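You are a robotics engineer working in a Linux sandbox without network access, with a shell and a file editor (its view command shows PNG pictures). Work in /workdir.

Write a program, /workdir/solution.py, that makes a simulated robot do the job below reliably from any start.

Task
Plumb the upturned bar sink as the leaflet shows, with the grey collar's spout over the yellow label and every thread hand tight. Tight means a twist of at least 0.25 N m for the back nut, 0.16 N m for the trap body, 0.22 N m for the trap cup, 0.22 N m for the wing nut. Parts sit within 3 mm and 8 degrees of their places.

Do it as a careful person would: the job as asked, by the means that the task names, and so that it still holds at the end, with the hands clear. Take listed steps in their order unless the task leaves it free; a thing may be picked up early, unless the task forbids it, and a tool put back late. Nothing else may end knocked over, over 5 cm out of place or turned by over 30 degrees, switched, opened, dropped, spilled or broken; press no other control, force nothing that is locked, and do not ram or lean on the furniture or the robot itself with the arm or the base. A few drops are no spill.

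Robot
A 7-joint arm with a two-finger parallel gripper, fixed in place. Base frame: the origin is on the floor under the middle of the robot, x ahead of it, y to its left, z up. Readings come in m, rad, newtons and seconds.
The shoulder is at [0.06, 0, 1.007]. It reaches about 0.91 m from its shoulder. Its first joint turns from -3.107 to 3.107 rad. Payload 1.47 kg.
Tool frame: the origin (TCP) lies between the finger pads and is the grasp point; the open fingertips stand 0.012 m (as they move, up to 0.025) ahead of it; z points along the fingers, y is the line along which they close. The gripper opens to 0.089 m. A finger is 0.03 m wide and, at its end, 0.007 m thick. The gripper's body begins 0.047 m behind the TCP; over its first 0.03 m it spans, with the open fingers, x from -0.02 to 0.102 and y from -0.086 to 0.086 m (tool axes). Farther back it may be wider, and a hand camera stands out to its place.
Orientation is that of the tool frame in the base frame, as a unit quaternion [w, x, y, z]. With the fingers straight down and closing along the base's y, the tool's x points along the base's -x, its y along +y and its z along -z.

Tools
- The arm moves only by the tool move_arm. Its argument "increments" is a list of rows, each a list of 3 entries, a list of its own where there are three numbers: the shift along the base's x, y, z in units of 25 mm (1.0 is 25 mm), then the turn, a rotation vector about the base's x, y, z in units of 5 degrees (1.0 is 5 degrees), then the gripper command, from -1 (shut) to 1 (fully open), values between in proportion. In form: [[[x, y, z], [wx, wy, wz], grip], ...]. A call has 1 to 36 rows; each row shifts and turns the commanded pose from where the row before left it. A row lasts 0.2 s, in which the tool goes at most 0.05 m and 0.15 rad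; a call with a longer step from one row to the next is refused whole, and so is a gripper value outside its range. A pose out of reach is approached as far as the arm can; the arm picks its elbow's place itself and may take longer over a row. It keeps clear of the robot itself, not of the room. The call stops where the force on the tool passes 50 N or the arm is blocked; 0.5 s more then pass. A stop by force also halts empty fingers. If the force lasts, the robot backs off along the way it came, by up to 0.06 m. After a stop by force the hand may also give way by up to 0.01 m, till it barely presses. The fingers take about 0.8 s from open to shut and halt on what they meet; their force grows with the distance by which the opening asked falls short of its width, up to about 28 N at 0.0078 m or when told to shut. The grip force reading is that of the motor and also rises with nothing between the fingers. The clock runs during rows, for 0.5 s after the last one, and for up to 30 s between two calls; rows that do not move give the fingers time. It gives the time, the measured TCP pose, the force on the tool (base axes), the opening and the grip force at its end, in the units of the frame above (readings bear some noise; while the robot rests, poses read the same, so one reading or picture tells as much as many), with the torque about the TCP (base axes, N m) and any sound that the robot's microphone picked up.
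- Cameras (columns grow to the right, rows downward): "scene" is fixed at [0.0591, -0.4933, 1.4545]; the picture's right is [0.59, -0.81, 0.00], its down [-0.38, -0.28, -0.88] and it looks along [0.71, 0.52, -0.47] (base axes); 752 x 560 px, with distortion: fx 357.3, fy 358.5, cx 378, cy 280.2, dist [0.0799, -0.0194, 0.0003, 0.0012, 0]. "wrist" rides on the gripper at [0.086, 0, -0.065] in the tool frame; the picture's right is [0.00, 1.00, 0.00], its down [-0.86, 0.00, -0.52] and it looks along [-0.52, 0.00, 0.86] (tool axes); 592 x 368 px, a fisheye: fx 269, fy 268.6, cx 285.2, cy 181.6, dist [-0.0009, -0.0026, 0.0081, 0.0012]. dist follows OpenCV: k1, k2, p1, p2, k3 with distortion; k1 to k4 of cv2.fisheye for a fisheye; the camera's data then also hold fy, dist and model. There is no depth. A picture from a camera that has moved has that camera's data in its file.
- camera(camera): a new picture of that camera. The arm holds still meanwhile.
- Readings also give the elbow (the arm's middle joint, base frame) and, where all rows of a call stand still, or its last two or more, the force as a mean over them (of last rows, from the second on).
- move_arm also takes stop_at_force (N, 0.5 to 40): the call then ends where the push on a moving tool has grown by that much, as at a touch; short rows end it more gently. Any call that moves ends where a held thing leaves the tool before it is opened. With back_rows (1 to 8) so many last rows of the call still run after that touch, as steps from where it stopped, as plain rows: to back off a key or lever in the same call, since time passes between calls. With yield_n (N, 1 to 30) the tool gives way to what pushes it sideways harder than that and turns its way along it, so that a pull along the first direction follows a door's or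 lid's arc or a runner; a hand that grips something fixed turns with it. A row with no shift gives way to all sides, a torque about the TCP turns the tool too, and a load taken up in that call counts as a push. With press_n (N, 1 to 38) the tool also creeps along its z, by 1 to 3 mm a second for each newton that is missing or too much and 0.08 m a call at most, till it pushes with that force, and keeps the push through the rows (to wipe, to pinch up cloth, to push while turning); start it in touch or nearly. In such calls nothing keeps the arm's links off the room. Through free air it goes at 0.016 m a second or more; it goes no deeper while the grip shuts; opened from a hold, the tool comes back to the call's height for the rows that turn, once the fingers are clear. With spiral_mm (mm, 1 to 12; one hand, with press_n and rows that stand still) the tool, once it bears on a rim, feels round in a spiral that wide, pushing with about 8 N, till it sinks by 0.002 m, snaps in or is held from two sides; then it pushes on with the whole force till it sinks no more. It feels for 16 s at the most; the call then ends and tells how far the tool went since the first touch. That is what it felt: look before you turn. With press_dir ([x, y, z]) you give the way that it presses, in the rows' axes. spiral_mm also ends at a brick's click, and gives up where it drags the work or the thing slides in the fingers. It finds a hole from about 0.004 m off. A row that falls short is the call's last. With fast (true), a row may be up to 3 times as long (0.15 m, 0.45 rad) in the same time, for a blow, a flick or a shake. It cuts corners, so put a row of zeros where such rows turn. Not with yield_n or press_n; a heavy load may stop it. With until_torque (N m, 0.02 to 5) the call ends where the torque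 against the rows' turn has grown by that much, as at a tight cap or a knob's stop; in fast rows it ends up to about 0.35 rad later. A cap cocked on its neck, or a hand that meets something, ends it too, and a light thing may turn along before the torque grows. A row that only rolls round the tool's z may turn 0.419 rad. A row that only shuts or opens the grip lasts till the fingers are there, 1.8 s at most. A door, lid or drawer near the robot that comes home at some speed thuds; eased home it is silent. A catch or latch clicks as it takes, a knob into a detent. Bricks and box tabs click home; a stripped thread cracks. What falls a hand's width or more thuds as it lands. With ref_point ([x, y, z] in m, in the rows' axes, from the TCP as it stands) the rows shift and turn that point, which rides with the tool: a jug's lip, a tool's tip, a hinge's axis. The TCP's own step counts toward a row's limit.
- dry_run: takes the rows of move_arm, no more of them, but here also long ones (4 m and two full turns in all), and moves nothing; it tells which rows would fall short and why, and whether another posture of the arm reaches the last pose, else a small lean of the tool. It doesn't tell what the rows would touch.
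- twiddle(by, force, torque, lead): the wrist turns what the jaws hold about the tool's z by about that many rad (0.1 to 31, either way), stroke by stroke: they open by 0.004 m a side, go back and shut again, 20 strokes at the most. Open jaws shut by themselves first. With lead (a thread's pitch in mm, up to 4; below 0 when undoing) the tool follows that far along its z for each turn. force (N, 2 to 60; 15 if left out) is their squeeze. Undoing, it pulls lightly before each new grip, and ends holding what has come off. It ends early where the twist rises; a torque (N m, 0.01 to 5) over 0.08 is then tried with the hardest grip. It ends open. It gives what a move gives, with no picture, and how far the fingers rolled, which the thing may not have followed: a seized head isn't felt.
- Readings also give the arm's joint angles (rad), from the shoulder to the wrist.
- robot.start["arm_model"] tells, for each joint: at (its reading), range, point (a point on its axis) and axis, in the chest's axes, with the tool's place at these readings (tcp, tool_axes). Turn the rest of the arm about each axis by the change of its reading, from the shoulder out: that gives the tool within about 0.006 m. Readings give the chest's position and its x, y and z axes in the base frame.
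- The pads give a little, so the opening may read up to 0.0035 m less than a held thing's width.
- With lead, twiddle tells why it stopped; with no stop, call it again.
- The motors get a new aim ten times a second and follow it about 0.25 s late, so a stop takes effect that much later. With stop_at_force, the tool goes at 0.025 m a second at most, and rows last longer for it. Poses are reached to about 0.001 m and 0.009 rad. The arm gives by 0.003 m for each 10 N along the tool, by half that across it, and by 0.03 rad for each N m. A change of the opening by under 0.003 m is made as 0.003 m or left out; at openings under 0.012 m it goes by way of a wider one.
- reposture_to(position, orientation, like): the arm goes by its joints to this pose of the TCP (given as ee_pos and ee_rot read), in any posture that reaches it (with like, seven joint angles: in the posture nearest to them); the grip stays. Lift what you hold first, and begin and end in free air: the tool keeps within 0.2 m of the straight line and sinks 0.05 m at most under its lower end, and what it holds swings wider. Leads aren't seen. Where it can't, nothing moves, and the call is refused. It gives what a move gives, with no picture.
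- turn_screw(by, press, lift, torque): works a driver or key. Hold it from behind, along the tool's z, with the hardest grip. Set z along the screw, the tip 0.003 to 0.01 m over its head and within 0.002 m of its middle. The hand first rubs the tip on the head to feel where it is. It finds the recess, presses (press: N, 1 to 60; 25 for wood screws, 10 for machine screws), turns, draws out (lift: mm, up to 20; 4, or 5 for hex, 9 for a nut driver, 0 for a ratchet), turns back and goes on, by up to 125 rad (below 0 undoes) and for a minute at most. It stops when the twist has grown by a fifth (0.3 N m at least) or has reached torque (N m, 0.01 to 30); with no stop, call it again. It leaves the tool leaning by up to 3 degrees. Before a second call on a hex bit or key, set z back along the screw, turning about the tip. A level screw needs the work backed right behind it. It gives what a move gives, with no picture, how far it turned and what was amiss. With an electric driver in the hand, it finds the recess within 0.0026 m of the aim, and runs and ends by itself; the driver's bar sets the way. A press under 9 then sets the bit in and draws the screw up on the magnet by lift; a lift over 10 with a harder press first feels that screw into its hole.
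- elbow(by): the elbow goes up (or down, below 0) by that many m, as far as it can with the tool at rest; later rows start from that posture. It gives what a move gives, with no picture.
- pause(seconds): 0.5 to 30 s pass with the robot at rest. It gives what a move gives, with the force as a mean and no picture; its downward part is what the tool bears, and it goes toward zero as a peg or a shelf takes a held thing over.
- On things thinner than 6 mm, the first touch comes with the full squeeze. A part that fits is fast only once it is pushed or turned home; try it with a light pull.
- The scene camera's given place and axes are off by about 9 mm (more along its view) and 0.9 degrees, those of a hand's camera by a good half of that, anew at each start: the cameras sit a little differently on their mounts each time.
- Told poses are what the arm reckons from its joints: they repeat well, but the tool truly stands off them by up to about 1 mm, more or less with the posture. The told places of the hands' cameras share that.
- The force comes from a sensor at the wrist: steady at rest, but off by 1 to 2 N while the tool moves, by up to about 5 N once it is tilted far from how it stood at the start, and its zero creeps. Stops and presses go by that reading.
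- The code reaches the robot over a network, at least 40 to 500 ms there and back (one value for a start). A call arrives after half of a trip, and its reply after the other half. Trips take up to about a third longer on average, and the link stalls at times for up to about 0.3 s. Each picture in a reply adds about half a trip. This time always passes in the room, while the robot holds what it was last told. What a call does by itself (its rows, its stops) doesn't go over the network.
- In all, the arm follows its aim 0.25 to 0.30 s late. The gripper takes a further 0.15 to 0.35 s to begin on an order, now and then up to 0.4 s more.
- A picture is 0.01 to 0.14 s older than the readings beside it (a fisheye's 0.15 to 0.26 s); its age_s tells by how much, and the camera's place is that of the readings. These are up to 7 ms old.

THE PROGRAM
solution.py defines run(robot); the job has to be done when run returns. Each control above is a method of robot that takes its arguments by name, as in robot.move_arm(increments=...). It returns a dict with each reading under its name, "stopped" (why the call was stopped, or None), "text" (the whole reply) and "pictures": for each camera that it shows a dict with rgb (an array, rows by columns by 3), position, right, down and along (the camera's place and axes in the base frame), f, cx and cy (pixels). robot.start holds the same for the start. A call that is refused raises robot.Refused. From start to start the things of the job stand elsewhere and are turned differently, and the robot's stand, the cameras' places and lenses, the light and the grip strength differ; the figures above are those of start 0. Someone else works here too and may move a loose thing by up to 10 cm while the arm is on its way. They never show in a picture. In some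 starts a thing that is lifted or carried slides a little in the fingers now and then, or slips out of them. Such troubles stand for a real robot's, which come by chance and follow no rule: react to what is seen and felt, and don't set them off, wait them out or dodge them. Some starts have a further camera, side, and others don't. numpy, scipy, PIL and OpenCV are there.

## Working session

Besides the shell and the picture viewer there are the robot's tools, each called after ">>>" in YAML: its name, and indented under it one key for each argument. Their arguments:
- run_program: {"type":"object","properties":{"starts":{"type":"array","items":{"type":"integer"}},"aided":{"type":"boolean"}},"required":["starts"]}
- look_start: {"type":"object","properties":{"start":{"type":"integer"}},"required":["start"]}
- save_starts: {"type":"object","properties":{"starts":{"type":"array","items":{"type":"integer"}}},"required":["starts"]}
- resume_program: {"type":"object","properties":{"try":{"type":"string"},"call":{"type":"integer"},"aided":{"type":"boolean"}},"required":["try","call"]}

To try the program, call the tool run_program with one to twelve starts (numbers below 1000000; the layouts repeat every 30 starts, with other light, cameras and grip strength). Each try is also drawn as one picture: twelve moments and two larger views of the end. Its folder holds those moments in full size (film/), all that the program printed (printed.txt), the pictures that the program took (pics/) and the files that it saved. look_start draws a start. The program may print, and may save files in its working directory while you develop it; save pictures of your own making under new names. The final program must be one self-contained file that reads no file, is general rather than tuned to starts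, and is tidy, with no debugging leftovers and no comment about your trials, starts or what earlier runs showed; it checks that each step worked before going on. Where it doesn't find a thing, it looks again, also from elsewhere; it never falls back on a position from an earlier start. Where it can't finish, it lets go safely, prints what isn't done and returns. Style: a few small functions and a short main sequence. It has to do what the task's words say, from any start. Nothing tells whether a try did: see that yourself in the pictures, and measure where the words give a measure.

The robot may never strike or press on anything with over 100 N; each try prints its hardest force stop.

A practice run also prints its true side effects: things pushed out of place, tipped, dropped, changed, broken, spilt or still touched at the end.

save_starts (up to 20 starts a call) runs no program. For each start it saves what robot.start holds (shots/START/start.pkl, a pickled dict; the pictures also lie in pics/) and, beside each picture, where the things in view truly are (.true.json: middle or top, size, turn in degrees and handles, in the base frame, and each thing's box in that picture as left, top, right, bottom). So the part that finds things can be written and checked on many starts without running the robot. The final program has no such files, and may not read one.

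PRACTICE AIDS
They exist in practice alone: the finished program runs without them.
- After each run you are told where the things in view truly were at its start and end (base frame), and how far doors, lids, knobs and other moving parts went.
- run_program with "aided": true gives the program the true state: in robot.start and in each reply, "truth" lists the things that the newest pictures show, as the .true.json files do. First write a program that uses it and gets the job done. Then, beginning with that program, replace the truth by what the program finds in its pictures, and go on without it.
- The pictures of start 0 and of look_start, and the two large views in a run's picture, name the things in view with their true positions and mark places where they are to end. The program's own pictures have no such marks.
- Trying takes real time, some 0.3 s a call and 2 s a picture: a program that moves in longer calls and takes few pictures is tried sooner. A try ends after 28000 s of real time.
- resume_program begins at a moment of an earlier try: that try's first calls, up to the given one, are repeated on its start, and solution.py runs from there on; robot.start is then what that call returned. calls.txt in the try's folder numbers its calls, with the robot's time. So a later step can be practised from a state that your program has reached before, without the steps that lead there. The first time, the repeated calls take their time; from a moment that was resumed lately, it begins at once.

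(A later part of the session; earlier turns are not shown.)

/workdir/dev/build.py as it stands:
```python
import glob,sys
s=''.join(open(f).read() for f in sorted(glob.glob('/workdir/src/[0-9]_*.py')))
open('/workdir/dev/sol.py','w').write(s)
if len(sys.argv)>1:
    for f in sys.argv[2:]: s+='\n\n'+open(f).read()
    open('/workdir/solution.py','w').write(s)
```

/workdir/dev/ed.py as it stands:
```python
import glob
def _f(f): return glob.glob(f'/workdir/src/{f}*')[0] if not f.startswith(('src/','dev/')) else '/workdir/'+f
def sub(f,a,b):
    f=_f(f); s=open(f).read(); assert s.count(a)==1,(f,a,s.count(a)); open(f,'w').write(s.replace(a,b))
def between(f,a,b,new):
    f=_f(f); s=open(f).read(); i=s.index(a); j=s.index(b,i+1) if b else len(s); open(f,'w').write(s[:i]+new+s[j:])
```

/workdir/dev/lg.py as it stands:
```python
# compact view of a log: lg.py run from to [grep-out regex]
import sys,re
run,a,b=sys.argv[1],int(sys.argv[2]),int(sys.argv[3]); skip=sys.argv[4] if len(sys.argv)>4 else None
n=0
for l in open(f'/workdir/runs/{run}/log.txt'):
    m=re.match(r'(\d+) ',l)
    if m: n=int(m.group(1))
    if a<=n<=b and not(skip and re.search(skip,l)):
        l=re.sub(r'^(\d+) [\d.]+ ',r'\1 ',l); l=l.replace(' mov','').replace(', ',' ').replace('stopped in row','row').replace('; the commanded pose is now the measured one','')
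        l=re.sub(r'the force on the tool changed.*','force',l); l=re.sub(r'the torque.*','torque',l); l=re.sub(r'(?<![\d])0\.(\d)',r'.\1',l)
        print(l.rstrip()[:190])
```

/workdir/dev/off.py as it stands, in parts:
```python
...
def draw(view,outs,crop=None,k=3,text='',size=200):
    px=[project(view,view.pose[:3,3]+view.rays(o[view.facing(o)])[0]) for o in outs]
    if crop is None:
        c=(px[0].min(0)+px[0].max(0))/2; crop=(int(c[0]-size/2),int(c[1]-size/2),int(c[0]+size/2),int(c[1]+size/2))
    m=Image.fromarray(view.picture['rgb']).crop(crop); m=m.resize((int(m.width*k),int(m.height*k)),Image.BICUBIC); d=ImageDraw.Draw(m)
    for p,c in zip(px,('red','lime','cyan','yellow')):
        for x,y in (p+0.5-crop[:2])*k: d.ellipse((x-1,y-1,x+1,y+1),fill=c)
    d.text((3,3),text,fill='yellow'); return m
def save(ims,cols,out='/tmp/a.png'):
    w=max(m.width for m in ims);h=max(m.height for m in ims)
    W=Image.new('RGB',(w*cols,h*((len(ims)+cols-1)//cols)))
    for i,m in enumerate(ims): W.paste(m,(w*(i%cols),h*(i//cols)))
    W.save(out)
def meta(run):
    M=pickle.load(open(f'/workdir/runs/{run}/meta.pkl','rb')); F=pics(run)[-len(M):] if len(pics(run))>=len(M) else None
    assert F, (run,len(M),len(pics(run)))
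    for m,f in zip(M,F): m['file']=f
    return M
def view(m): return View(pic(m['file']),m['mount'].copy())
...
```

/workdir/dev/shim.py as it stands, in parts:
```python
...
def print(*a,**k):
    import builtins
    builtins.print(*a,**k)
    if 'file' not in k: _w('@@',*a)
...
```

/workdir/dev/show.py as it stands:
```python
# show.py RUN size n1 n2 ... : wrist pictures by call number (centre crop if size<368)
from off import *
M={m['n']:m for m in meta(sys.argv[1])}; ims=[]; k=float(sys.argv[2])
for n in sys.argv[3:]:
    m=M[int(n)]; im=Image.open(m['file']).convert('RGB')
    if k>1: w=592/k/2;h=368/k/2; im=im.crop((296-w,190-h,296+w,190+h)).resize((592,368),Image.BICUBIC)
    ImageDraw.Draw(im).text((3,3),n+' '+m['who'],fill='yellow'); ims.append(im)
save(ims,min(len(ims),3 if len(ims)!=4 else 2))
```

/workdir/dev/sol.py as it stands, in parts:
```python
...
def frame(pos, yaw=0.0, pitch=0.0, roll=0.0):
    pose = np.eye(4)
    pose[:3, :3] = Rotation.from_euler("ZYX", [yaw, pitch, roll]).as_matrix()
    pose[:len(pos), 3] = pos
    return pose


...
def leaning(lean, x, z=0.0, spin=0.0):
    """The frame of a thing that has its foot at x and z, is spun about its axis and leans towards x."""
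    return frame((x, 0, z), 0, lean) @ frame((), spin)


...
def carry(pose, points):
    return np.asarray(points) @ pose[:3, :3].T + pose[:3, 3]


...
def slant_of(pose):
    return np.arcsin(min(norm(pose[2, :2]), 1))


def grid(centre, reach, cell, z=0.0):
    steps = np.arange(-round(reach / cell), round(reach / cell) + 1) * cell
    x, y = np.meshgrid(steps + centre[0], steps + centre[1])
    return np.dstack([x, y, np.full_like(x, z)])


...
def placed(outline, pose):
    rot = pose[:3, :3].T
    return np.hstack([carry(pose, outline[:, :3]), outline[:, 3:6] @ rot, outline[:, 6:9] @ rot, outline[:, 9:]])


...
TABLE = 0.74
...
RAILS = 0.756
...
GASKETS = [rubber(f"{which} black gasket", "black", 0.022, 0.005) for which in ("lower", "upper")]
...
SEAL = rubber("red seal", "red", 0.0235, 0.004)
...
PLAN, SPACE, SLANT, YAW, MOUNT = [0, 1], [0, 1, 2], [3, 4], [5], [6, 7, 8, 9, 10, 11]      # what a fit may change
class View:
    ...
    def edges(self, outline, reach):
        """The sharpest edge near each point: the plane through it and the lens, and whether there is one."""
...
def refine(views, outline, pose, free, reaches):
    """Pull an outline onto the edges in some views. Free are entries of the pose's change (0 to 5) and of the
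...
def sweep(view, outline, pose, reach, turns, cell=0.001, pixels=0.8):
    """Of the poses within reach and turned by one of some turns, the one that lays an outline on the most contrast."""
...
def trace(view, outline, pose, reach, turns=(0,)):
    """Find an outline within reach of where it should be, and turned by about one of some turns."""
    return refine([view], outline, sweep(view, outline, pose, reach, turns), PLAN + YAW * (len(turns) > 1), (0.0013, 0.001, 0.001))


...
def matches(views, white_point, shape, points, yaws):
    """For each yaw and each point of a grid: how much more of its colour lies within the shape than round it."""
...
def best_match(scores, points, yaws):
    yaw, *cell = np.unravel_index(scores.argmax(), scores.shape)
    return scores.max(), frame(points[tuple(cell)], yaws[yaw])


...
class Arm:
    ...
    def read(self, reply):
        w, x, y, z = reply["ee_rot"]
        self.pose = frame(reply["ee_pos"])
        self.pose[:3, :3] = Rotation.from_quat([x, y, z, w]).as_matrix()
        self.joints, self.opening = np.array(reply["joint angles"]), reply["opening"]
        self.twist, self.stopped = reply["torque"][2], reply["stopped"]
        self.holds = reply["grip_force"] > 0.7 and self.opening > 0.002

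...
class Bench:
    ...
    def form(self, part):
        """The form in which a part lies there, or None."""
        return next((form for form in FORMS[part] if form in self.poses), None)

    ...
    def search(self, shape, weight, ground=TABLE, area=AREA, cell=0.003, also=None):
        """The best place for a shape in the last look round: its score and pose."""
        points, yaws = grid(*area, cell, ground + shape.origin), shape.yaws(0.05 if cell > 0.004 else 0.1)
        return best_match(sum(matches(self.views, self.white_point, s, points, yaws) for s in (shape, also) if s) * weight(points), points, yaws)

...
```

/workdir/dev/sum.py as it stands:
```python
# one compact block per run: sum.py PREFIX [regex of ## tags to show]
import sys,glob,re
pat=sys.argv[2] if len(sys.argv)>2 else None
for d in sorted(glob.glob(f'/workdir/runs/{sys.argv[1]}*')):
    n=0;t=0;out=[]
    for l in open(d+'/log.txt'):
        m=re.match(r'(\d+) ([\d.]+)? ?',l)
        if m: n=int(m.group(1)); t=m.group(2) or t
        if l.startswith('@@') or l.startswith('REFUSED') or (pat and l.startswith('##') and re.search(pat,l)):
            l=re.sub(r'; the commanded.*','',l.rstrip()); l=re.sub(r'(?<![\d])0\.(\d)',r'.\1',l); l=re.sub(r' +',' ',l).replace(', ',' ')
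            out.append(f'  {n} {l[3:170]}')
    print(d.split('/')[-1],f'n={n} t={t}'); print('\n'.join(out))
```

```bash
cd /workdir/dev; for s in 192 218 196; do echo == $s; grep -n '@@' ../runs/040_start$s/log.txt | cut -c1-140; done; python3 sum.py 040_start192 '(survey|locate) trap body' | tail -32 | cut -c1-200;  python3 sum.py 040_start218 '(survey|locate) trap body' | tail -32 | cut -c1-200
```

```text
== 192
70:@@ blue washer: INJECTED DROP 0.04
229:@@ wing nut: INJECTED DROP 0.06
641:@@ trap body: INJECTED DROP 0.04
679:@@ trap body: the sink is not where it was seen
715:@@ trap body: it found no way there; nothing moved
763:@@ trap body: it is not on its place
801:@@ trap body: the sink is not where it was seen
837:@@ trap body: it found no way there; nothing moved
900:@@ trap body: the sink is not where it was seen
943:@@ trap body: the sink is not where it was seen
945:@@ Not done: trap body, red seal, dip tube, trap cup
== 218
269:@@ wing nut: the hand did not get through (stopped in row 1: the held thing left the tool; the commanded pose is now the measured one)
346:@@ lower black gasket: INJECTED DROP 0.07
643:@@ trap body: INJECTED DROP 0.05
674:@@ trap body: the hand finds no room to take it
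717:@@ trap body: the sink is not where it was seen
770:@@ trap body: the sink is not where it was seen
813:@@ trap body: the sink is not where it was seen
868:@@ trap body: it is not on its place
916:@@ trap body: the sink is not where it was seen
948:@@ trap body: it found no way there; nothing moved
950:@@ Not done: trap body, red seal, dip tube, trap cup
== 196
70:@@ blue washer: INJECTED DROP 0.07
184:@@ clamp disc: the hand did not get through (stopped in row 5: the held thing left the tool; the commanded pose is now the measured one)
283:@@ wing nut: INJECTED DROP 0.05
482:@@ lower black gasket: a move was stopped (the held thing left the tool; the commanded pose is now the measured one)
522:@@ lower black gasket: it is not on its post
562:@@ lower black gasket: it is not on its post
606:@@ lower black gasket: it is not on its post
650:@@ lower black gasket: it is not on its post
690:@@ lower black gasket: it is not on its post
731:@@ lower black gasket: it is not on its post
774:@@ lower black gasket: it is not on its post
776:@@ Not done: lower black gasket, overflow collar, upper black gasket, back nut, trap body, red seal, dip tube, trap cup
  597 survey trap body score=.37 at [ .288 -.012 .768] yaw -153.7 ERR [-267.1 13.8 -9. ] 140.3 tilt 180
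  601 locate trap body score=.04 share=.19 slant=.0 form=4 all=[[.01 .12] [.0 .12] [.01 .14] [.0 .13] [.04 .19]] at [.3003 .033 .74 ] yaw 138.9 ERR [-254.8 58.8 -37. ] 72.9 
  601 survey trap body score=.31 at [.399 .348 .74 ] yaw -27.7 ERR [-156.1 373.8 -37. ] -93.7 tilt 180
  610 trap body: it is not on its place
  632 survey trap body score=.34 at [ .594 -.009 .768] yaw 154.7 ERR [38.9 16.8 -9. ] 88.7 tilt 180
  635 locate trap body score=.48 share=.3 slant=.0 form=2 all=[[.44 .28] [.4 .28] [.48 .3] [.4 .21] [.23 .35]] at [ .5968 -.0228 .768 ] yaw -119.1 ERR [41.6 3. -9. ] 174.9 t
  635 survey trap body score=.31 at [ .837 -.435 .74 ] yaw 85.9 ERR [ 281.9 -409.2 -37. ] 19.9 tilt 180
  635 survey trap body score=.28 at [ .552 -.018 .768] yaw -10.5 ERR [-3.1 7.8 -9. ] -76.5 tilt 180
  639 trap body: the sink is not where it was seen
  661 survey trap body score=.31 at [ .303 -.09 .74 ] yaw 40.1 ERR [-252.1 -64.2 -37. ] -25.9 tilt 180
  664 locate trap body score=.24 share=.35 slant=.0 form=3 all=[[.22 .29] [.22 .27] [.21 .17] [.24 .35] [.18 .23]] at [ .2912 -.0725 .74 ] yaw 168.3 ERR [-263.9 -46.7 -37. ]
  665 USED seek>hover>travel reposture_to it found no way there; nothing moved
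  666 USED seek>hover>travel reposture_to it found no way there; nothing moved
  666 USED seek>hover>travel reposture_to it found no way there; nothing moved
  666 trap body: it found no way there; nothing moved
  688 survey trap body score=.28 at [ .282 -.198 .768] yaw 68.8 ERR [-273.1 -172.2 -9. ] 2.8 tilt 180
  691 locate trap body score=.11 share=.24 slant=.0 form=2 all=[[.14 .19] [.13 .21] [.11 .24] [.13 .18] [.12 .14]] at [ .2468 -.2053 .768 ] yaw 131.6 ERR [-308.4 -179.5 -9. 
  691 survey trap body score=.28 at [.3906 .323 .771 ] yaw 97.4 ERR [-164.5 348.8 -6. ] 31.4 tilt 180
  695 locate trap body score=.42 share=.3 slant=.0 form=2 all=[[.39 .23] [.41 .13] [.42 .3] [.39 .23] [.29 .16]] at [.4104 .3281 .771 ] yaw 178.8 ERR [-144.8 353.9 -6. ] 112
  695 survey trap body score=.28 at [ .6 -.036 .74 ] yaw -67.8 ERR [ 44.9 -10.2 -37. ] -133.8 tilt 180
  699 locate trap body score=.33 share=.39 slant=.0 form=1 all=[[.26 .28] [.33 .39] [.29 .23] [.31 .27] [.3 .19]] at [ .5793 -.0119 .74 ] yaw -18.9 ERR [ 24.2 13.9 -37. ] -8
  703 locate trap body score=.37 share=.44 slant=.0 form=1 all=[[.38 .25] [.37 .44] [.36 .29] [.39 .25] [.33 .24]] at [ .579 -.0123 .74 ] yaw 88.0 ERR [ 23.9 13.5 -37. ] 22.
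  707 locate trap body score=.35 share=.37 slant=.0 form=1 all=[[.35 .28] [.35 .37] [.32 .23] [.38 .26] [.29 .22]] at [ .579 -.0128 .74 ] yaw -18.8 ERR [ 23.8 13. -37. ] -84
  711 locate trap body score=.37 share=.33 slant=.0 form=1 all=[[.37 .21] [.37 .33] [.35 .26] [.39 .27] [.33 .29]] at [ .5789 -.0113 .74 ] yaw -21.8 ERR [ 23.8 14.5 -37. ] -
  715 trap body: the sink is not where it was seen
  737 survey trap body score=.35 at [.288 .021 .768] yaw -153.7 ERR [-267.1 46.8 -9. ] 140.3 tilt 180
  740 locate trap body score=.14 share=.17 slant=.0 form=4 all=[[.01 .14] [.06 .22] [.01 .24] [.01 .13] [.14 .17]] at [.3385 .0343 .74 ] yaw -141.3 ERR [-216.6 60.1 -37. ] 1
  740 survey trap body score=.28 at [ .282 -.156 .768] yaw -90.7 ERR [-273.1 -130.2 -9. ] -156.7 tilt 180
  744 locate trap body score=.23 share=.23 slant=.0 form=0 all=[[.23 .23] [.23 .25] [.21 .22] [.15 .2] [.04 .22]] at [ .2412 -.1712 .768 ] yaw 33.7 ERR [-314. -145.4 -9. ] -
  744 survey trap body score=.27 at [ .438 -.117 .768] yaw -96.4 ERR [-117.1 -91.2 -9. ] -162.4 tilt 180
  748 trap body: the sink is not where it was seen
  749 Not done: trap body red seal dip tube trap cup
  603 survey trap body score=.4 at [ .285 -.015 .768] yaw -153.7 ERR [-197. 125.1 3. ] -107.7 tilt 90
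  607 locate trap body score=.31 share=.36 slant=.0 form=2 all=[[.26 .2] [.3 .24] [.31 .36] [.31 .32] [.26 .22]] at [ .3314 -.0123 .768 ] yaw -78.1 ERR [-150.5 127.8 3. ] -3
  611 locate trap body score=.31 share=.32 slant=.0 form=0 all=[[.31 .32] [.29 .22] [.31 .24] [.2 .4] [.1 .22]] at [ .3654 -.0147 .768 ] yaw -167.1 ERR [-116.5 125.4 3. ] -1
  611 survey trap body score=.39 at [ .474 -.117 .768] yaw -113.6 ERR [-8. 23.1 3. ] -67.6 tilt 90
  615 locate trap body score=.53 share=.54 slant=.0 form=2 all=[[.51 .64] [.46 .21] [.53 .54] [.42 .23] [.23 .24]] at [ .482 -.1398 .768 ] yaw -47.0 ERR [0. .3 3. ] -1.0 til
  619 trap body: the sink is not where it was seen
  641 survey trap body score=.35 at [ .456 -.135 .768] yaw -10.5 ERR [-26. 5.1 3. ] 35.5 tilt 90
  644 locate trap body score=.57 share=.5 slant=.0 form=0 all=[[.57 .5] [.41 .28] [.49 .37] [.5 .19] [.28 .27]] at [ .4815 -.1394 .768 ] yaw -46.9 ERR [-.5 .7 3. ] -.9 tilt 
  644 survey trap body score=.34 at [.282 .012 .768] yaw -142.3 ERR [-200. 152.1 3. ] -96.3 tilt 90
  648 locate trap body score=.27 share=.24 slant=.0 form=1 all=[[.19 .3] [.27 .24] [.2 .25] [.2 .18] [.29 .19]] at [.2775 .0121 .74 ] yaw 100.5 ERR [-204.4 152.3 -25. ] 146.
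  648 survey trap body score=.31 at [ .483 -.141 .768] yaw -44.9 ERR [ 1. -.9 3. ] 1.1 tilt 90
  652 trap body: the sink is not where it was seen
  674 survey trap body score=.39 at [ .282 -.075 .768] yaw 143.2 ERR [-200. 65.1 3. ] -170.8 tilt 90
  677 locate trap body score=.01 share=.3 slant=.0 form=2 all=[[.01 .18] [.01 .14] [.01 .3] [.01 .09] [.01 .24]] at [ .2547 -.0854 .768 ] yaw -163.6 ERR [-227.2 54.8 3. ] -1
  677 survey trap body score=.34 at [ .288 -.411 .74 ] yaw -90.7 ERR [-194. -270.9 -25. ] -44.7 tilt 90
  681 locate trap body score=.1 share=.23 slant=.0 form=0 all=[[.1 .23] [.12 .17] [.1 .19] [.09 .13] [.09 .25]] at [ .2771 -.4094 .768 ] yaw -161.2 ERR [-204.9 -269.3 3. ] -
  681 survey trap body score=.3 at [ .297 -.096 .74 ] yaw -119.4 ERR [-185. 44.1 -25. ] -73.4 tilt 90
  685 locate trap body score=.16 share=.24 slant=.0 form=1 all=[[.05 .18] [.16 .24] [.06 .18] [.08 .25] [.13 .13]] at [ .2918 -.0545 .74 ] yaw -123.2 ERR [-190.1 85.7 -25. ]
  696 trap body: it is not on its place
  718 survey trap body score=.3 at [ .48 -.192 .768] yaw 126.1 ERR [ -2. -51.9 3. ] 172.1 tilt 90
  721 locate trap body score=.44 share=.24 slant=.0 form=0 all=[[.44 .24] [.27 .23] [.4 .26] [.35 .25] [.1 .21]] at [ .4828 -.1779 .768 ] yaw 155.9 ERR [ .8 -37.8 3. ] -158.
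  721 survey trap body score=.29 at [ .573 -.117 .74 ] yaw 22.9 ERR [ 91. 23.1 -25. ] 68.9 tilt 90
  725 locate trap body score=.59 share=.2 slant=.0 form=0 all=[[.59 .2] [.47 .16] [.61 .18] [.54 .12] [.28 .2]] at [ .5393 -.141 .768 ] yaw -75.6 ERR [57.4 -.8 3. ] -29.6 ti
  725 survey trap body score=.29 at [ .501 -.123 .768] yaw -90.7 ERR [19. 17.1 3. ] -44.7 tilt 90
  729 locate trap body score=.52 share=.53 slant=.0 form=0 all=[[.52 .53] [.38 .22] [.49 .26] [.41 .21] [.2 .25]] at [ .4816 -.1398 .768 ] yaw -46.7 ERR [-.3 .3 3. ] -.7 til
  733 trap body: the sink is not where it was seen
  755 survey trap body score=.31 at [ .282 -.168 .768] yaw 143.2 ERR [-200. -27.9 3. ] -170.8 tilt 90
  755 USED seek>hover>travel reposture_to it found no way there; nothing moved
  756 USED seek>hover>travel reposture_to it found no way there; nothing moved
  757 USED seek>hover>travel reposture_to it found no way there; nothing moved
  757 trap body: it found no way there; nothing moved
  758 Not done: trap body red seal dip tube trap cup
```

```bash
cd /workdir/dev; cat > t16.py <<'E'
import glob,re
for d in sorted(glob.glob('/workdir/runs/0[234]*')):
    if int(d.split('/')[-1][:3])<28: continue
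    try: L=open(d+'/log.txt').read().split('\n')
    except: continue
    nf=sum(l.startswith('## fitted') for l in L); out=[]
    for i,l in enumerate(L):
        if 'held thing left' in l and not l.startswith('@@') or (l.startswith('@@') and ('slipped' in l or 'askew' in l)):
            took=next((j for j in range(i,0,-1) if L[j].startswith('## took') or 'pick_up>grip' in L[j]),None)
            m=re.match(r'(\d+) ([\d.]+) (\S+) (\S+) .*?(\[.*?\])',l)
            t0=next((float(re.match(r'\d+ ([\d.]+)',L[j]).group(1)) for j in range(i,0,-1) if 'pick_up>grip' in L[j]),0)
            nxt=next((x for x in L[i:i+3] if x.startswith('@@')),'')
            out.append(f"   {m.group(1)} dt={float(m.group(2))-t0:.1f} {m.group(3)} {m.group(4)} {m.group(5)} {re.search('row \d+',l).group(0) if 'row' in l else ''} {nxt[3:24]}" if m else '   '+l[:70])
    print(d.split('/')[-1],nf); print('\n'.join(out)) if out else 0
E
python3 t16.py 2>&1 | cut -c1-150
```

```text
/workdir/dev/t16.py:13: SyntaxWarning: invalid escape sequence '\d'
  out.append(f"   {m.group(1)} dt={float(m.group(2))-t0:.1f} {m.group(3)} {m.group(4)} {m.group(5)} {re.search('row \d+',l).group(0) if 'row' in l els
029_start60 0
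   76 dt=33.7 push_home mov [0.6783, 0.2179, 0.7924] row 3 Stopped: the hand did
029_start61 3
   248 dt=28.0 push_home>feel mov [0.4734, 0.2723, 0.9091] row 3 
   249 dt=29.2 push_home mov [0.4736, 0.2735, 0.9307] row 2 Stopped: the hand did
029_start68 3
   205 dt=159.5 tighten>roll mov [0.3453, 0.0385, 0.7959] row 1 t=None n=206 fitted w
   236 dt=33.8 push_home mov [0.4884, 0.0711, 0.8901] row 4 Stopped: the hand did
029_start80 5
   248 dt=188.4 tighten>stroke>roll mov [0.4986, 0.0945, 0.7965] row 3 
   253 dt=196.6 tighten>roll mov [0.4988, 0.0947, 0.7963] row 1 t=None n=254 fitted w
   378 dt=34.3 push_home mov [0.5147, 0.2385, 0.9165] row 3 Stopped: the hand did
030_start61 0
031_start61 0
032_start102 8
   275 dt=201.5 tighten>roll mov [0.4759, 0.0854, 0.7968] row 1 t=513.0 n=276 fitted 
032_start108 7
   271 dt=157.7 tighten>stroke>roll mov [0.5608, 0.0492, 0.7965] row 3 
   589 dt=30.3 recover>set_aside>travel mov [0.5381, -0.1681, 1.0128] row 4 trap body: the hand d
032_start110 2
032_start115 2
   204 dt=167.8 tighten>stroke>roll mov [0.5754, 0.0856, 0.7971] row 2 
032_start117 2
032_start90 2
   104 dt=1.8 line_up>travel mov [0.6614, -0.2319, 0.8367] row 2 clamp disc: the hand 
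032_start91 7
   210 dt=159.6 tighten>roll mov [0.4745, 0.1284, 0.7966] row 1 t=316.2 n=211 fitted 
032_start94 7
   72 dt=31.7 lower>feel mov [0.5138, 0.0893, 0.7707] row 9 
   420 dt=3.2 set_aside>travel mov [0.5866, 0.4872, 0.9052] row 2 back nut: the hand di
033_start108 0
034_start120 8
   233 dt=206.9 tighten>stroke>roll mov [0.6779, 0.2194, 0.7968] row 3 
   @@ red seal: it slipped out of the fingers
   @@ red seal: it slipped out of the fingers
034_start121 8
   231 dt=159.4 tighten>stroke>roll mov [0.4739, 0.1285, 0.7963] row 2 
   @@ red seal: it slipped out of the fingers
   @@ red seal: it slipped out of the fingers
034_start124 7
   239 dt=163.2 tighten>stroke>roll mov [0.513, 0.0884, 0.7972] row 3 
   247 dt=174.0 tighten>roll mov [0.513, 0.0882, 0.7972] row 1 
   506 dt=1.6 set_aside>travel mov [0.4843, -0.0731, 0.9401] row 5 trap body: the hand d
034_start132 7
   85 dt=1.6 line_up>travel mov [0.6493, 0.1282, 0.936] row 5 clamp disc: the hand 
   269 dt=156.1 tighten>stroke>roll mov [0.4769, 0.0841, 0.7963] row 3 
   277 dt=165.9 tighten>roll mov [0.477, 0.0839, 0.7961] row 1 
   319 dt=0.0 pick_up>pick_up>grip mov [0.4752, 0.4651, 0.7761] row 3 
034_start138 8
   220 dt=193.8 tighten>roll mov [0.5602, 0.0484, 0.7964] row 1 
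   @@ red seal: it slipped out of the fingers
   @@ red seal: it slipped out of the fingers
034_start145 5
   205 dt=171.9 tighten>stroke>roll mov [0.5766, 0.0851, 0.7971] row 3 
   206 dt=173.3 tighten>stroke>roll mov [0.5766, 0.0849, 0.7972] row 3 
   277 dt=16.3 set_aside>feel mov [0.5699, -0.2065, 0.7864] row 5 overflow collar: it s
   @@ overflow collar: it slipped out of the fingers
   345 dt=1.7 line_up>travel mov [0.5446, 0.4074, 0.8462] row 2 upper black gasket: t
   @@ upper black gasket: it slipped out of the fingers
   @@ upper black gasket: it slipped out of the fingers
   @@ upper black gasket: it slipped out of the fingers
035_start108 0
036_start108 0
037_start150 5
   288 dt=191.8 tighten>roll mov [0.6766, 0.2177, 0.7964] row 1 
037_start151 11
   224 dt=181.5 tighten>stroke>roll mov [0.4754, 0.1268, 0.7967] row 3 
   228 dt=187.3 tighten>roll mov [0.4755, 0.1268, 0.7966] row 1 
037_start152 3
037_start153 5
   229 dt=191.9 tighten>stroke>roll mov [0.5263, 0.0352, 0.7972] row 3 
   234 dt=199.3 tighten>roll mov [0.5262, 0.0345, 0.7975] row 1 
037_start154 3
   277 dt=178.1 tighten>roll mov [0.5136, 0.089, 0.7961] row 1 
037_start155 3
   228 dt=220.2 tighten>stroke>roll mov [0.4807, 0.0105, 0.7975] row 1 
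   233 dt=229.5 tighten>roll mov [0.4804, 0.0108, 0.7977] row 1 
038_start10 0
038_start12 0
038_start2 0
038_start3 0
038_start4 0
038_start5 0
038_start6 0
038_start9 0
039_start186 11
   233 dt=214.1 tighten>roll mov [0.6077, 0.1821, 0.7954] row 1 
039_start187 11
   223 dt=198.5 tighten>stroke>roll mov [0.6553, 0.1788, 0.7978] row 2 
   232 dt=213.0 tighten>stroke>roll mov [0.6556, 0.1784, 0.7956] row 3 
   234 dt=216.2 tighten>roll mov [0.6557, 0.1783, 0.7956] row 1 
   538 dt=2.1 line_up>sight_post>travel mov [0.4535, 0.4488, 0.9297] row 4 red seal: the hand di
039_start188 0
039_start189 8
   221 dt=177.8 tighten>roll mov [0.6003, 0.127, 0.7961] row 1 
   521 dt=1.5 line_up>sight_post>travel mov [0.4873, 0.4041, 0.9035] row 4 red seal: the hand di
039_start190 4
   232 dt=231.9 tighten>stroke>roll mov [0.3873, 0.195, 0.7945] row 2 
   241 dt=246.8 tighten>roll mov [0.387, 0.1958, 0.7944] row 1 
039_start191 11
   225 dt=202.0 tighten>roll mov [0.5362, 0.0438, 0.7969] row 1 
040_start192 7
   319 dt=199.4 tighten>stroke>roll mov [0.4773, 0.0848, 0.7965] row 3 
   324 dt=207.6 tighten>roll mov [0.4772, 0.0854, 0.7966] row 1 
040_start193 8
   268 dt=165.9 tighten>stroke>roll mov [0.6036, 0.1476, 0.7973] row 2 
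   274 dt=173.7 tighten>roll mov [0.6036, 0.1476, 0.7972] row 1 
   442 dt=7.5 set_aside>travel rep [0.3964, 0.4629, 0.9757]  back nut: a move was 
   656 dt=7.9 line_up>sight_post>travel rep [0.4831, 0.3662, 1.048]  red seal: a move was 
040_start194 3
   94 dt=1.6 pick_up mov [0.4673, -0.0404, 0.7967] row 1 
   328 dt=177.1 tighten>roll mov [0.4677, 0.129, 0.796] row 1 
040_start195 0
040_start196 3
   144 dt=2.2 line_up>sight_post>travel mov [0.544, -0.1819, 0.9236] row 5 clamp disc: the hand 
   366 dt=202.6 tighten>roll mov [0.513, 0.0186, 0.7963] row 1 
   383 dt=5.2 line_up>sight_post>travel rep [0.4459, 0.1213, 0.9801]  lower black gasket: a
040_start218 7
   216 dt=175.9 tighten>fork_again mov [0.3462, 0.039, 0.8087] row 1 wing nut: the hand di
   254 dt=235.9 tighten>stroke>roll mov [0.3453, 0.04, 0.7959] row 3 
   261 dt=245.3 tighten>roll mov [0.345, 0.0399, 0.7957] row 1 
```

```bash
cd /workdir/dev; python3 sum.py 040_start218 '(survey|locate|took) trap body' | head -24 | tail -18| cut -c1-220; python3 sum.py 040_start192 '(survey|locate|took) trap body' | head -16 | tail -11| cut -c1-220; python3 show.py 040_start218 1 615 644 729 && cp /tmp/a.png /tmp/b.png;  python3 show.py 040_start192 1 635 699 703; python3 -c "
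from PIL import Image
a=Image.open('/tmp/a.png');b=Image.open('/tmp/b.png');w=Image.new('RGB',(a.width,a.height*2));w.paste(b,(0,0));w.paste(a,(0,a.height));w.save('/tmp/a.png')"
```

```text
  511 locate trap body score=.56 share=.54 slant=.0 form=0 all=[[.56 .54] [.45 .27] [.48 .31] [.54 .24] [.39 .27]] at [ .4559 -.1536 .768 ] yaw -19.3 ERR [.5 .7 3. ] -1.3 ti
  515 took trap body at [ .4559 -.1534 .768 ] yaw -19.3 ERR [ .6 -.1 3. ] -1.3 tilt 90
  520 trap body: INJECTED DROP .05
  542 survey trap body score=.64 at [ .48 -.141 .768] yaw -44.9 ERR [-2. -.9 3. ] 1.1 tilt 90
  545 locate trap body score=.51 share=.56 slant=.0 form=0 all=[[.51 .56] [.47 .29] [.52 .33] [.54 .23] [.43 .25]] at [ .4815 -.1397 .768 ] yaw -46.9 ERR [-.4 .4 3. ] -.9 ti
  545 trap body: the hand finds no room to take it
  567 survey trap body score=.61 at [ .483 -.141 .768] yaw -44.9 ERR [ 1. -.9 3. ] 1.1 tilt 90
  567 survey trap body score=.47 at [ .474 -.165 .768] yaw 11.5 ERR [ -8. -24.9 3. ] 57.5 tilt 90
  570 locate trap body score=.53 share=.48 slant=.0 form=0 all=[[.53 .48] [.38 .29] [.51 .34] [.49 .3] [.24 .19]] at [ .4812 -.1395 .768 ] yaw -47.1 ERR [-.7 .7 3. ] -1.1 ti
  570 survey trap body score=.45 at [ .501 -.159 .768] yaw 131.8 ERR [ 19. -18.9 3. ] 177.8 tilt 90
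  574 locate trap body score=.52 share=.47 slant=.0 form=0 all=[[.52 .47] [.45 .24] [.58 .34] [.51 .21] [.26 .26]] at [ .4812 -.1401 .768 ] yaw -46.5 ERR [-.8 .1 3. ] -.5 ti
  578 trap body: the sink is not where it was seen
  600 survey trap body score=.41 at [ .285 -.042 .768] yaw 149.0 ERR [-197. 98.1 3. ] -165.0 tilt 90
  603 locate trap body score=.2 share=.32 slant=.0 form=0 all=[[.2 .32] [.24 .2] [.21 .26] [.18 .17] [.16 .15]] at [ .2836 -.0377 .768 ] yaw 60.3 ERR [-198.4 102.4 3. ] 106.
  603 survey trap body score=.4 at [ .285 -.015 .768] yaw -153.7 ERR [-197. 125.1 3. ] -107.7 tilt 90
  607 locate trap body score=.31 share=.36 slant=.0 form=2 all=[[.26 .2] [.3 .24] [.31 .36] [.31 .32] [.26 .22]] at [ .3314 -.0123 .768 ] yaw -78.1 ERR [-150.5 127.8 3. ] -3
  611 locate trap body score=.31 share=.32 slant=.0 form=0 all=[[.31 .32] [.29 .22] [.31 .24] [.2 .4] [.1 .22]] at [ .3654 -.0147 .768 ] yaw -167.1 ERR [-116.5 125.4 3. ] -1
  611 survey trap body score=.39 at [ .474 -.117 .768] yaw -113.6 ERR [-8. 23.1 3. ] -67.6 tilt 90
  201 survey trap body score=1.11 at [ .507 -.024 .768] yaw 22.9 ERR [-1.2 .5 3. ] 3.9 tilt 90
  508 locate trap body score=.56 share=.53 slant=.0 form=0 all=[[.56 .53] [.45 .3] [.48 .37] [.53 .2] [.39 .29]] at [ .5085 -.0255 .768 ] yaw 17.6 ERR [ .3 -1. 3. ] -1.4 til
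  512 took trap body at [ .5086 -.0256 .768 ] yaw 17.6 ERR [ .6 -1.9 3. ] -2.4 tilt 90
  517 trap body: INJECTED DROP .04
  539 survey trap body score=.43 at [ .576 -.027 .74 ] yaw -96.4 ERR [ 20.9 -1.2 -37. ] -162.4 tilt 180
  542 locate trap body score=.42 share=.33 slant=.0 form=0 all=[[.42 .33] [.38 .35] [.41 .31] [.44 .22] [.36 .2]] at [ .5654 -.016 .768 ] yaw -27.1 ERR [10.3 9.8 -9. ] -93.1
  542 survey trap body score=.38 at [.57 0. .768] yaw -27.7 ERR [14.9 25.8 -9. ] -93.7 tilt 180
  542 survey trap body score=.36 at [ .567 -.051 .768] yaw 22.9 ERR [ 11.9 -25.2 -9. ] -43.1 tilt 180
  546 trap body: the sink is not where it was seen
  568 survey trap body score=.35 at [ .282 -.075 .768] yaw -62.1 ERR [-273.1 -49.2 -9. ] -128.1 tilt 180
  571 locate trap body score=.24 share=.21 slant=.0 form=0 all=[[.24 .21] [.23 .19] [.25 .24] [.23 .1] [.18 .1]] at [ .2537 -.0552 .768 ] yaw 4.4 ERR [-301.5 -29.4 -9. ] -61
```

View /tmp/a.png

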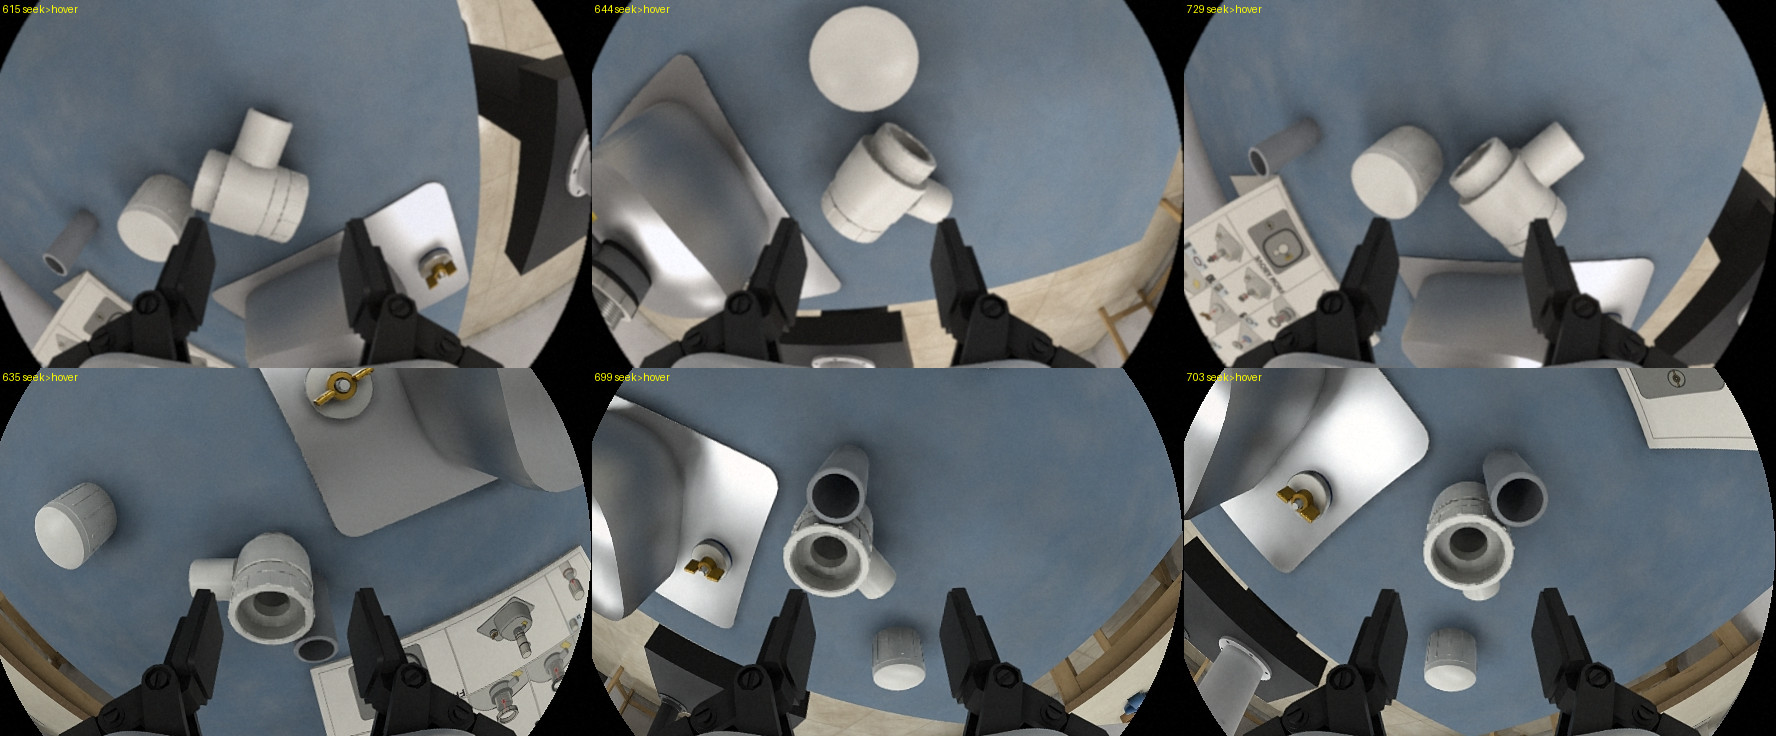

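```bash
cd /workdir/dev; cat exp.py | head -60; ls ../runs/038_start2; for s in 2 3 4 5 6 9 10 12; do echo == $s; grep -v '^[0-9]' ../runs/038_start$s/log.txt | grep -v '## survey\|## locate\|## took\|## calib' | cut -c1-200 | head -20; done
```

```text
# experiment harness: appended after shim.py; defines X(robot) -> arm, and truth()
def X(robot,width):
    global _R
    robot.start.setdefault('arm_model',START1['arm_model'])
    _R=_Spy(robot); _T['aided']=True; arm=Arm(_R); arm.width=width; return arm
def truth(*names):
    for t in _R.camera(camera='wrist').get('truth',[]):
        if t['name'] in names: _w('   TRUTH',t['name'],t['centre'],t['yaw'],t['tilt'])
calls.txt
film
film.png
log.txt
meta.pkl
pics
printed.txt
solution.py
== 2
@@ DROP dip tube up h=0.19 ([-0.02, -0.049, 0.756], 157.0, 90, [0.032, 0.032, 0.075])
@@ DROP trap cup up h=0.19 ([0.092, -0.231, 0.769], 93.0, 90, [0.058, 0.058, 0.057])
@@ DROP wing nut up h=0.19 ([0.0, 0.0, 0.75], 63.0, 0, [0.04, 0.018, 0.02])
@@ DROP wing nut up h=0.09 ([0.024, -0.01, 0.748], 68.0, 128, [0.04, 0.018, 0.02])
@@ DROP trap body lying h=0.06 ([0.035, 0.039, 0.765], -78.0, 90, [0.057, 0.089, 0.074])
@@ DROP trap body up h=0.21 ([-0.272, 0.07, 0.035], 57.0, 52, [0.057, 0.089, 0.074])
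== 3
@@ DROP dip tube up h=0.10 ([0.01, 0.08, 0.76], -9.0, 89, [0.032, 0.032, 0.075])
@@ DROP trap cup up h=0.24 ([-0.037, 0.014, 0.769], 69.0, 90, [0.058, 0.058, 0.057])
@@ DROP wing nut up h=0.18 ([0.014, 0.039, 0.748], -24.0, 128, [0.04, 0.018, 0.02])
@@ DROP trap body lying h=0.11 ([0.029, 0.065, 0.768], -2.0, 92, [0.057, 0.089, 0.074])
@@ X trap body the hand finds no room to take it
== 4
@@ DROP dip tube up h=0.08 ([0.092, -0.176, 0.756], 147.0, 90, [0.032, 0.032, 0.075])
@@ DROP trap cup up h=0.17 ([-0.059, -0.217, 0.769], 164.0, 90, [0.058, 0.058, 0.057])
@@ DROP wing nut up h=0.17 ([0.001, -0.001, 0.75], 121.0, 0, [0.04, 0.018, 0.02])
@@ DROP wing nut up h=0.16 ([0.001, -0.001, 0.75], 126.0, 0, [0.04, 0.018, 0.02])
@@ DROP wing nut up h=0.23 ([0.0, -0.001, 0.75], 122.0, 0, [0.04, 0.018, 0.02])
@@ DROP trap body lying h=0.19 ([-0.204, -0.462, 0.025], -86.0, 90, [0.057, 0.089, 0.074])
@@ X trap body it is not where it was seen
== 5
@@ DROP dip tube up h=0.23 ([0.088, 0.0, 0.756], 90.0, 90, [0.032, 0.032, 0.075])
@@ DROP trap cup up h=0.19 ([0.044, 0.092, 0.772], 126.0, 167, [0.058, 0.058, 0.057])
@@ DROP wing nut up h=0.23 ([0.0, 0.0, 0.75], -90.0, 0, [0.04, 0.018, 0.02])
@@ DROP wing nut up h=0.06 ([0.001, -0.001, 0.75], -87.0, 0, [0.04, 0.018, 0.02])
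@@ DROP wing nut up h=0.10 ([0.066, 0.003, 0.754], -104.0, 0, [0.04, 0.018, 0.02])
@@ DROP trap body lying h=0.06 ([0.075, -0.067, 0.777], -81.0, 156, [0.057, 0.089, 0.074])
== 6
@@ DROP dip tube up h=0.06 ([-0.034, -0.051, 0.755], -16.0, 90, [0.032, 0.032, 0.075])
@@ DROP trap cup up h=0.10 ([0.111, 0.033, 0.768], 52.0, 89, [0.058, 0.058, 0.057])
@@ DROP wing nut up h=0.14 ([-0.0, -0.0, 0.75], 122.0, 0, [0.04, 0.018, 0.02])
@@ DROP wing nut up h=0.08 ([0.0, -0.0, 0.75], 128.0, 0, [0.04, 0.018, 0.02])
@@ DROP wing nut up h=0.09 ([0.022, 0.016, 0.748], 128.0, 128, [0.04, 0.018, 0.02])
@@ X trap body the hand finds no room to take it
== 9
@@ DROP dip tube up h=0.15 ([-0.013, -0.063, 0.756], 168.0, 90, [0.032, 0.032, 0.075])
@@ DROP trap cup up h=0.15 ([0.143, 0.101, 0.769], -59.0, 90, [0.058, 0.058, 0.057])
@@ DROP wing nut up h=0.09 ([-0.001, 0.001, 0.75], -69.0, 0, [0.04, 0.018, 0.02])
@@ DROP wing nut up h=0.24 ([0.023, 0.01, 0.748], -79.0, 128, [0.04, 0.018, 0.02])
@@ DROP trap body lying h=0.20 ([0.36, -0.016, 0.765], 61.0, 90, [0.057, 0.089, 0.074])
@@ DROP trap body up h=0.14 ([0.209, -0.046, 0.025], 56.0, 90, [0.057, 0.089, 0.074])
== 10
@@ DROP dip tube up h=0.06 ([-0.2, 0.046, 0.756], 147.0, 90, [0.032, 0.032, 0.075])
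@@ X trap cup the hand finds no room to take it
@@ DROP wing nut up h=0.20 ([0.0, 0.0, 0.75], -40.0, 0, [0.04, 0.018, 0.02])
@@ DROP wing nut up h=0.23 ([-0.0, 0.0, 0.75], -48.0, 0, [0.04, 0.018, 0.02])
@@ DROP wing nut up h=0.24 ([-0.028, -0.018, 0.748], -58.0, 128, [0.04, 0.018, 0.02])
@@ X trap body it is not where it was seen
== 12
@@ DROP dip tube up h=0.17 ([0.0, 0.0, 0.777], 48.0, 0, [0.032, 0.032, 0.075])
@@ DROP dip tube up h=0.11 ([-0.0, -0.0, 0.777], 38.0, 0, [0.032, 0.032, 0.075])
@@ DROP dip tube up h=0.19 ([-0.01, 0.088, 0.756], -7.0, 90, [0.032, 0.032, 0.075])
@@ DROP trap cup up h=0.09 ([0.012, 0.064, 0.768], -57.0, 180, [0.058, 0.058, 0.057])
@@ DROP wing nut up h=0.13 ([-0.014, -0.021, 0.748], 146.0, 128, [0.04, 0.018, 0.02])
@@ DROP trap body lying h=0.22 ([0.284, -0.113, 0.765], 49.0, 90, [0.057, 0.089, 0.074])
@@ DROP trap body up h=0.11 ([-0.211, 0.069, 0.765], -134.0, 90, [0.057, 0.089, 0.074])
REFUSED travel reposture_to it found no way there; nothing moved
REFUSED travel reposture_to it found no way there; nothing moved
REFUSED travel reposture_to it found no way there; nothing moved
```

```bash
cd /workdir/dev; python3 lg.py 040_start193 656 740 'survey>travel|survey camera|## survey (upper|back|over|trap|dip)|look_again|push_home'| cut -c1-200; python3 lg.py 040_start194 340 372 'survey>travel|survey camera|## survey (red|upper|back|over|trap|dip)'| cut -c1-200; grep -h "locate" ../runs/039_start189/log.txt | grep seal | cut -c1-200
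```

```text
656 line_up>sight_post>travel rep [.4831 .3662 1.048] y.68 t1 j.05 F[-.7 .3 .6] T-.01 o.0 g22.2 STOP the held thing left the tool heard: thud
@@ red seal: ae was stopped (the held thing left the tool)
## survey red seal score=.45 at [.492 .447 .756] yaw .0 ERR [-1.  2.  3.] 5.0 tilt 156
678 seek>hover>travel rep [.4349 .417 1.0379] y.80 t0 j.04 F[-.4 .3 .3] T.0 o.0 g22.4
679 seek>hover>travel [.4754 .463 1.0382] y.80 t0 j.04 F[-.6 .6 .8] T.0 o.0209 g.1
680 seek>hover>travel [.4752 .4634 .9703] y.80 t0 j.04 F[-.2 .8 1.0] T.0 o.0209 g.0
681 seek>hover>travel [.4749 .4633 .9003] y.80 t0 j.05 F[-.7 .9 .4] T.01 o.0209 g.1
682 seek>hover>travel [.4754 .4633 .8304] y.80 t0 j.05 F[-.5 .5 .7] T.0 o.0209 g.0
683 seek>hover camera
## locate red seal score=.13 share=.26 slant=.0 form=0 all=[[.13 .26]] at [.5007 .451  .756 ] yaw .0 ERR [7.7 6.  3. ] 5.0 tilt 156
## survey red seal score=.22 at [.492 .447 .756] yaw .0 ERR [-1.  2.  3.] 5.0 tilt 156
684 seek>hover>travel [.4748 .4625 .8992] y.80 t0 j.05 F[-.4 .6 -.2] T.0 o.0209 g.0
685 seek>hover>travel [.4748 .4631 .9698] y.80 t0 j.05 F[-.2 .5 .3] T.0 o.0209 g.0
686 seek>hover>travel [.4748 .4629 1.0376] y.80 t0 j.05 F[-.4 .7 .0] T.0 o.0209 g.0
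687 seek>hover>travel [.434 .4179 1.0379] y.80 t0 j.05 F[-.7 .4 .4] T.0 o.0209 g.1
688 seek>hover>travel rep [.4341 .4179 1.038] y.80 t0 j.05 F[-.7 .4 .4] T.0 o.0209 g.0
689 seek>hover>travel [.4752 .4637 1.038] y.80 t0 j.05 F[-.4 .2 .7] T.0 o.0209 g.1
690 seek>hover>travel [.4746 .4632 .9707] y.80 t0 j.04 F[-.5 .2 .5] T.0 o.0209 g.0
691 seek>hover>travel [.4752 .4633 .9005] y.80 t0 j.04 F[-.2 .3 .5] T.0 o.0209 g.0
692 seek>hover>travel [.4752 .4636 .8304] y.80 t0 j.05 F[-.1 .5 1.0] T.0 o.0209 g.2
693 seek>hover camera
## locate red seal score=.12 share=.26 slant=.0 form=0 all=[[.12 .26]] at [.5005 .451  .756 ] yaw .0 ERR [7.5 6.  3. ] 5.0 tilt 156
## survey red seal score=.11 at [.492 .447 .756] yaw .0 ERR [-1.  2.  3.] 5.0 tilt 156
## track sink share=.68 at [.4602 .1653 .74  ] yaw -7.2 ERR [-0.   .1  0. ] -.2 tilt 0
## push red seal over=-3.55
@@ red seal: it is not on its post
## survey red seal score=.09 at [.492 .447 .756] yaw .0 ERR [-1.  2.  3.] 5.0 tilt 156
## track sink share=.78 at [.4602 .1651 .74  ] yaw -7.2 ERR [-0.  -.2  0. ] -.2 tilt 0
## push red seal over=-4.58
@@ red seal: it is not on its post
340 pick_up [.3712 .4954 .8013] y.97 t0 j.05 F[-.5 .4 -.7] T-.01 o.0124 g27.6
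341 pick_up [.3655 .498 .841] y.97 t0 j.06 F[-.3 .6 -.8] T-.02 o.0124 g28.1
342 pick_up>grip [.3655 .4981 .8411] y.97 t0 j.06 F[-.4 .6 -.6] T-.02 o.0265 g.0
343 pick_up [.3654 .4981 .8711] y.97 t0 j.06 F[-.3 .8 -.6] T-.02 o.0265 g.0
344 pick_up>grip [.3654 .4981 .8711] y.97 t0 j.06 F[-.4 .7 -.4] T-.02 o.0011 g.2
@@ lower black gasket: INJECTED DROP .06
## survey lower black gasket score=.31 at [.363 .486 .756] yaw .0 ERR [-2.   1.   4.5] 83.0 tilt 24
368 seek>hover>travel rep [.3741 .4632 .9706] y.81 t0 j.17 F[-.1 .2 -.6] T-.03 o.0011 g.0
369 seek>hover>travel [.3787 .47 .971] y.81 t0 j.17 F[-.5 .4 -.4] T-.02 o.0232 g.1
370 seek>hover>travel [.3799 .47 .8311] y.81 t0 j.18 F[-.4 .2 -.3] T-.03 o.0232 g.0
371 seek>hover camera
## locate lower black gasket score=.29 share=.21 slant=.0 form=0 all=[[.29 .21]] at [.3676 .4925 .756 ] yaw .0 ERR [2.6 7.5 4.5] 83.0 tilt 24
## survey lower black gasket score=.15 at [.363 .486 .756] yaw .0 ERR [-2.   1.   4.5] 83.0 tilt 24
372 seek>hover>travel [.3788 .4698 .9706] y.81 t0 j.17 F[-.7 .7 -.7] T-.02 o.0232 g.2
## locate red seal score=0.42 share=0.66 form=0 all=[[0.42, 0.66]] at [0.5034 0.3874 0.756 ] yaw 0.0 ERR [0.4 0.4 0. ] 90.0 tilt 0
## locate red seal score=0.24 share=0.31 form=0 all=[[0.24, 0.31]] at [0.433  0.4163 0.756 ] yaw 0.0 ERR [2.  3.3 6. ] 36.0 tilt 159
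## locate red seal score=0.29 share=0.3 form=0 all=[[0.29, 0.3]] at [0.4299 0.4175 0.756 ] yaw 0.0 ERR [1.9 3.5 7. ] 36.0 tilt 161
## locate red seal score=0.29 share=0.33 form=0 all=[[0.29, 0.33]] at [0.429  0.4181 0.756 ] yaw 0.0 ERR [1.  4.1 7. ] 36.0 tilt 161
## locate red seal score=0.28 share=0.3 form=0 all=[[0.28, 0.3]] at [0.4299 0.4175 0.756 ] yaw 0.0 ERR [1.9 3.5 7. ] 36.0 tilt 161
## locate red seal score=0.28 share=0.27 form=0 all=[[0.28, 0.27]] at [0.4293 0.4169 0.756 ] yaw 0.0 ERR [1.3 2.9 7. ] 36.0 tilt 161
```

```bash
cd /workdir/dev; cat > p.py <<'E'
from ed import *
between('2_','def recognise(',None,'''def trace_askew(view, outline, place):
    """Find the outline of a flat part that leans on something, whichever way."""
    starts = [frame(place, way) @ leaning(0.4, 0) for way in np.arange(0, 6.2, np.pi / 4)]
    return max((refine([view], outline, sweep(view, outline, start, 0.014, [0], 0.002, 2.5), SPACE + SLANT,
                       (0.004, 0.003, 0.002, 0.0013, 0.001)) for start in starts), key=lambda option: option[1])


def recognise(view, white_point, form, place, ground):
    """Fit a form near a place, by its colour and then by its edges. Gives how well each fits, and the pose."""
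    points, yaws = grid(place, 0.04 + form.radius, 0.002, ground + form.origin), form.yaws(0.1)
    near = norm(points[..., :2] - place, axis=-1) < 0.025
    score, pose = best_match(matches([view], white_point, form, points, yaws) * near, points, yaws)
    if form.height > 0.025 or form.becomes:
        pose = sweep(view, form.outline, pose, 0.024, yaws, 0.002, 2.5)
    level, share = trace(view, form.outline, pose, 0.007, np.arange(-0.15, 0.16, 0.03) if form.period else [0])
    if share < 0.55 and form.height < 0.02 and not form.period:
        askew, fit = trace_askew(view, form.outline, (*pose[:2, 3], max(ground, TABLE + 0.008)))
        if fit > share + 0.1:
            return score + 0.1, fit, askew
    return score, share, level
''')
E
python3 p.py; python3 build.py; cat > t17.py <<'E'
from off import *
import time
ims=[]
for run,part,ns in (('040_start193',SEAL,(683,)),('040_start194',GASKETS[0],(371,377,383)),('039_start189',SEAL,None)):
    M=meta(run)
    M=[m for m in M if (m['n'] in ns if ns else 'hover' in m['who'] and any(t['name']=='red seal' and t['tilt']>5 for t in m['truth']))][:3]
    for m in M:
        t=[t for t in m['truth'] if t['name'] in part.name and 5<t['tilt']<175][0]; v=view(m); t0=time.time()
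        s,sh,p=recognise(v,m['white'],part,np.array(t['centre'][:2])+(0.003,-0.002),RAILS)
        c=carry(p,(0,0,part.height/2))
        print(run,m['n'],round(s,2),round(sh,2),np.round(1000*(c-t['centre']),1),round(np.degrees(slant_of(p)),1),t['tilt'],'normal',np.round(p[:3,2],2),round(time.time()-t0,1))
        ims.append(draw(v,[placed(part.outline,p)],k=2,size=200))
save(ims,4)
E
python3 t17.py
```

```text
040_start193 683 0.23 0.78 [ 0.3 -0.8 -0.5] 24.2 156 normal [-0.4   0.08  0.91] 0.7
040_start194 371 0.39 0.88 [-1.  -0.6 -1.6] 23.5 24 normal [-0.4  -0.02  0.92] 0.6
040_start194 377 0.39 0.85 [-0.9 -0.8 -2. ] 23.7 24 normal [-0.4  -0.01  0.92] 0.6
040_start194 383 0.42 0.85 [-0.4 -1.1 -1.6] 23.5 24 normal [-0.4  -0.02  0.92] 0.6
039_start189 547 0.35 0.69 [-0.1  0.1 -0.1] 18.2 159 normal [-0.    0.31  0.95] 0.5
039_start189 580 0.38 0.7 [-0.1  0.3  0.1] 15.9 161 normal [0.   0.27 0.96] 0.6
039_start189 613 0.38 0.73 [-0.1  0.6  0.3] 16.6 161 normal [-0.01  0.29  0.96] 0.6
```

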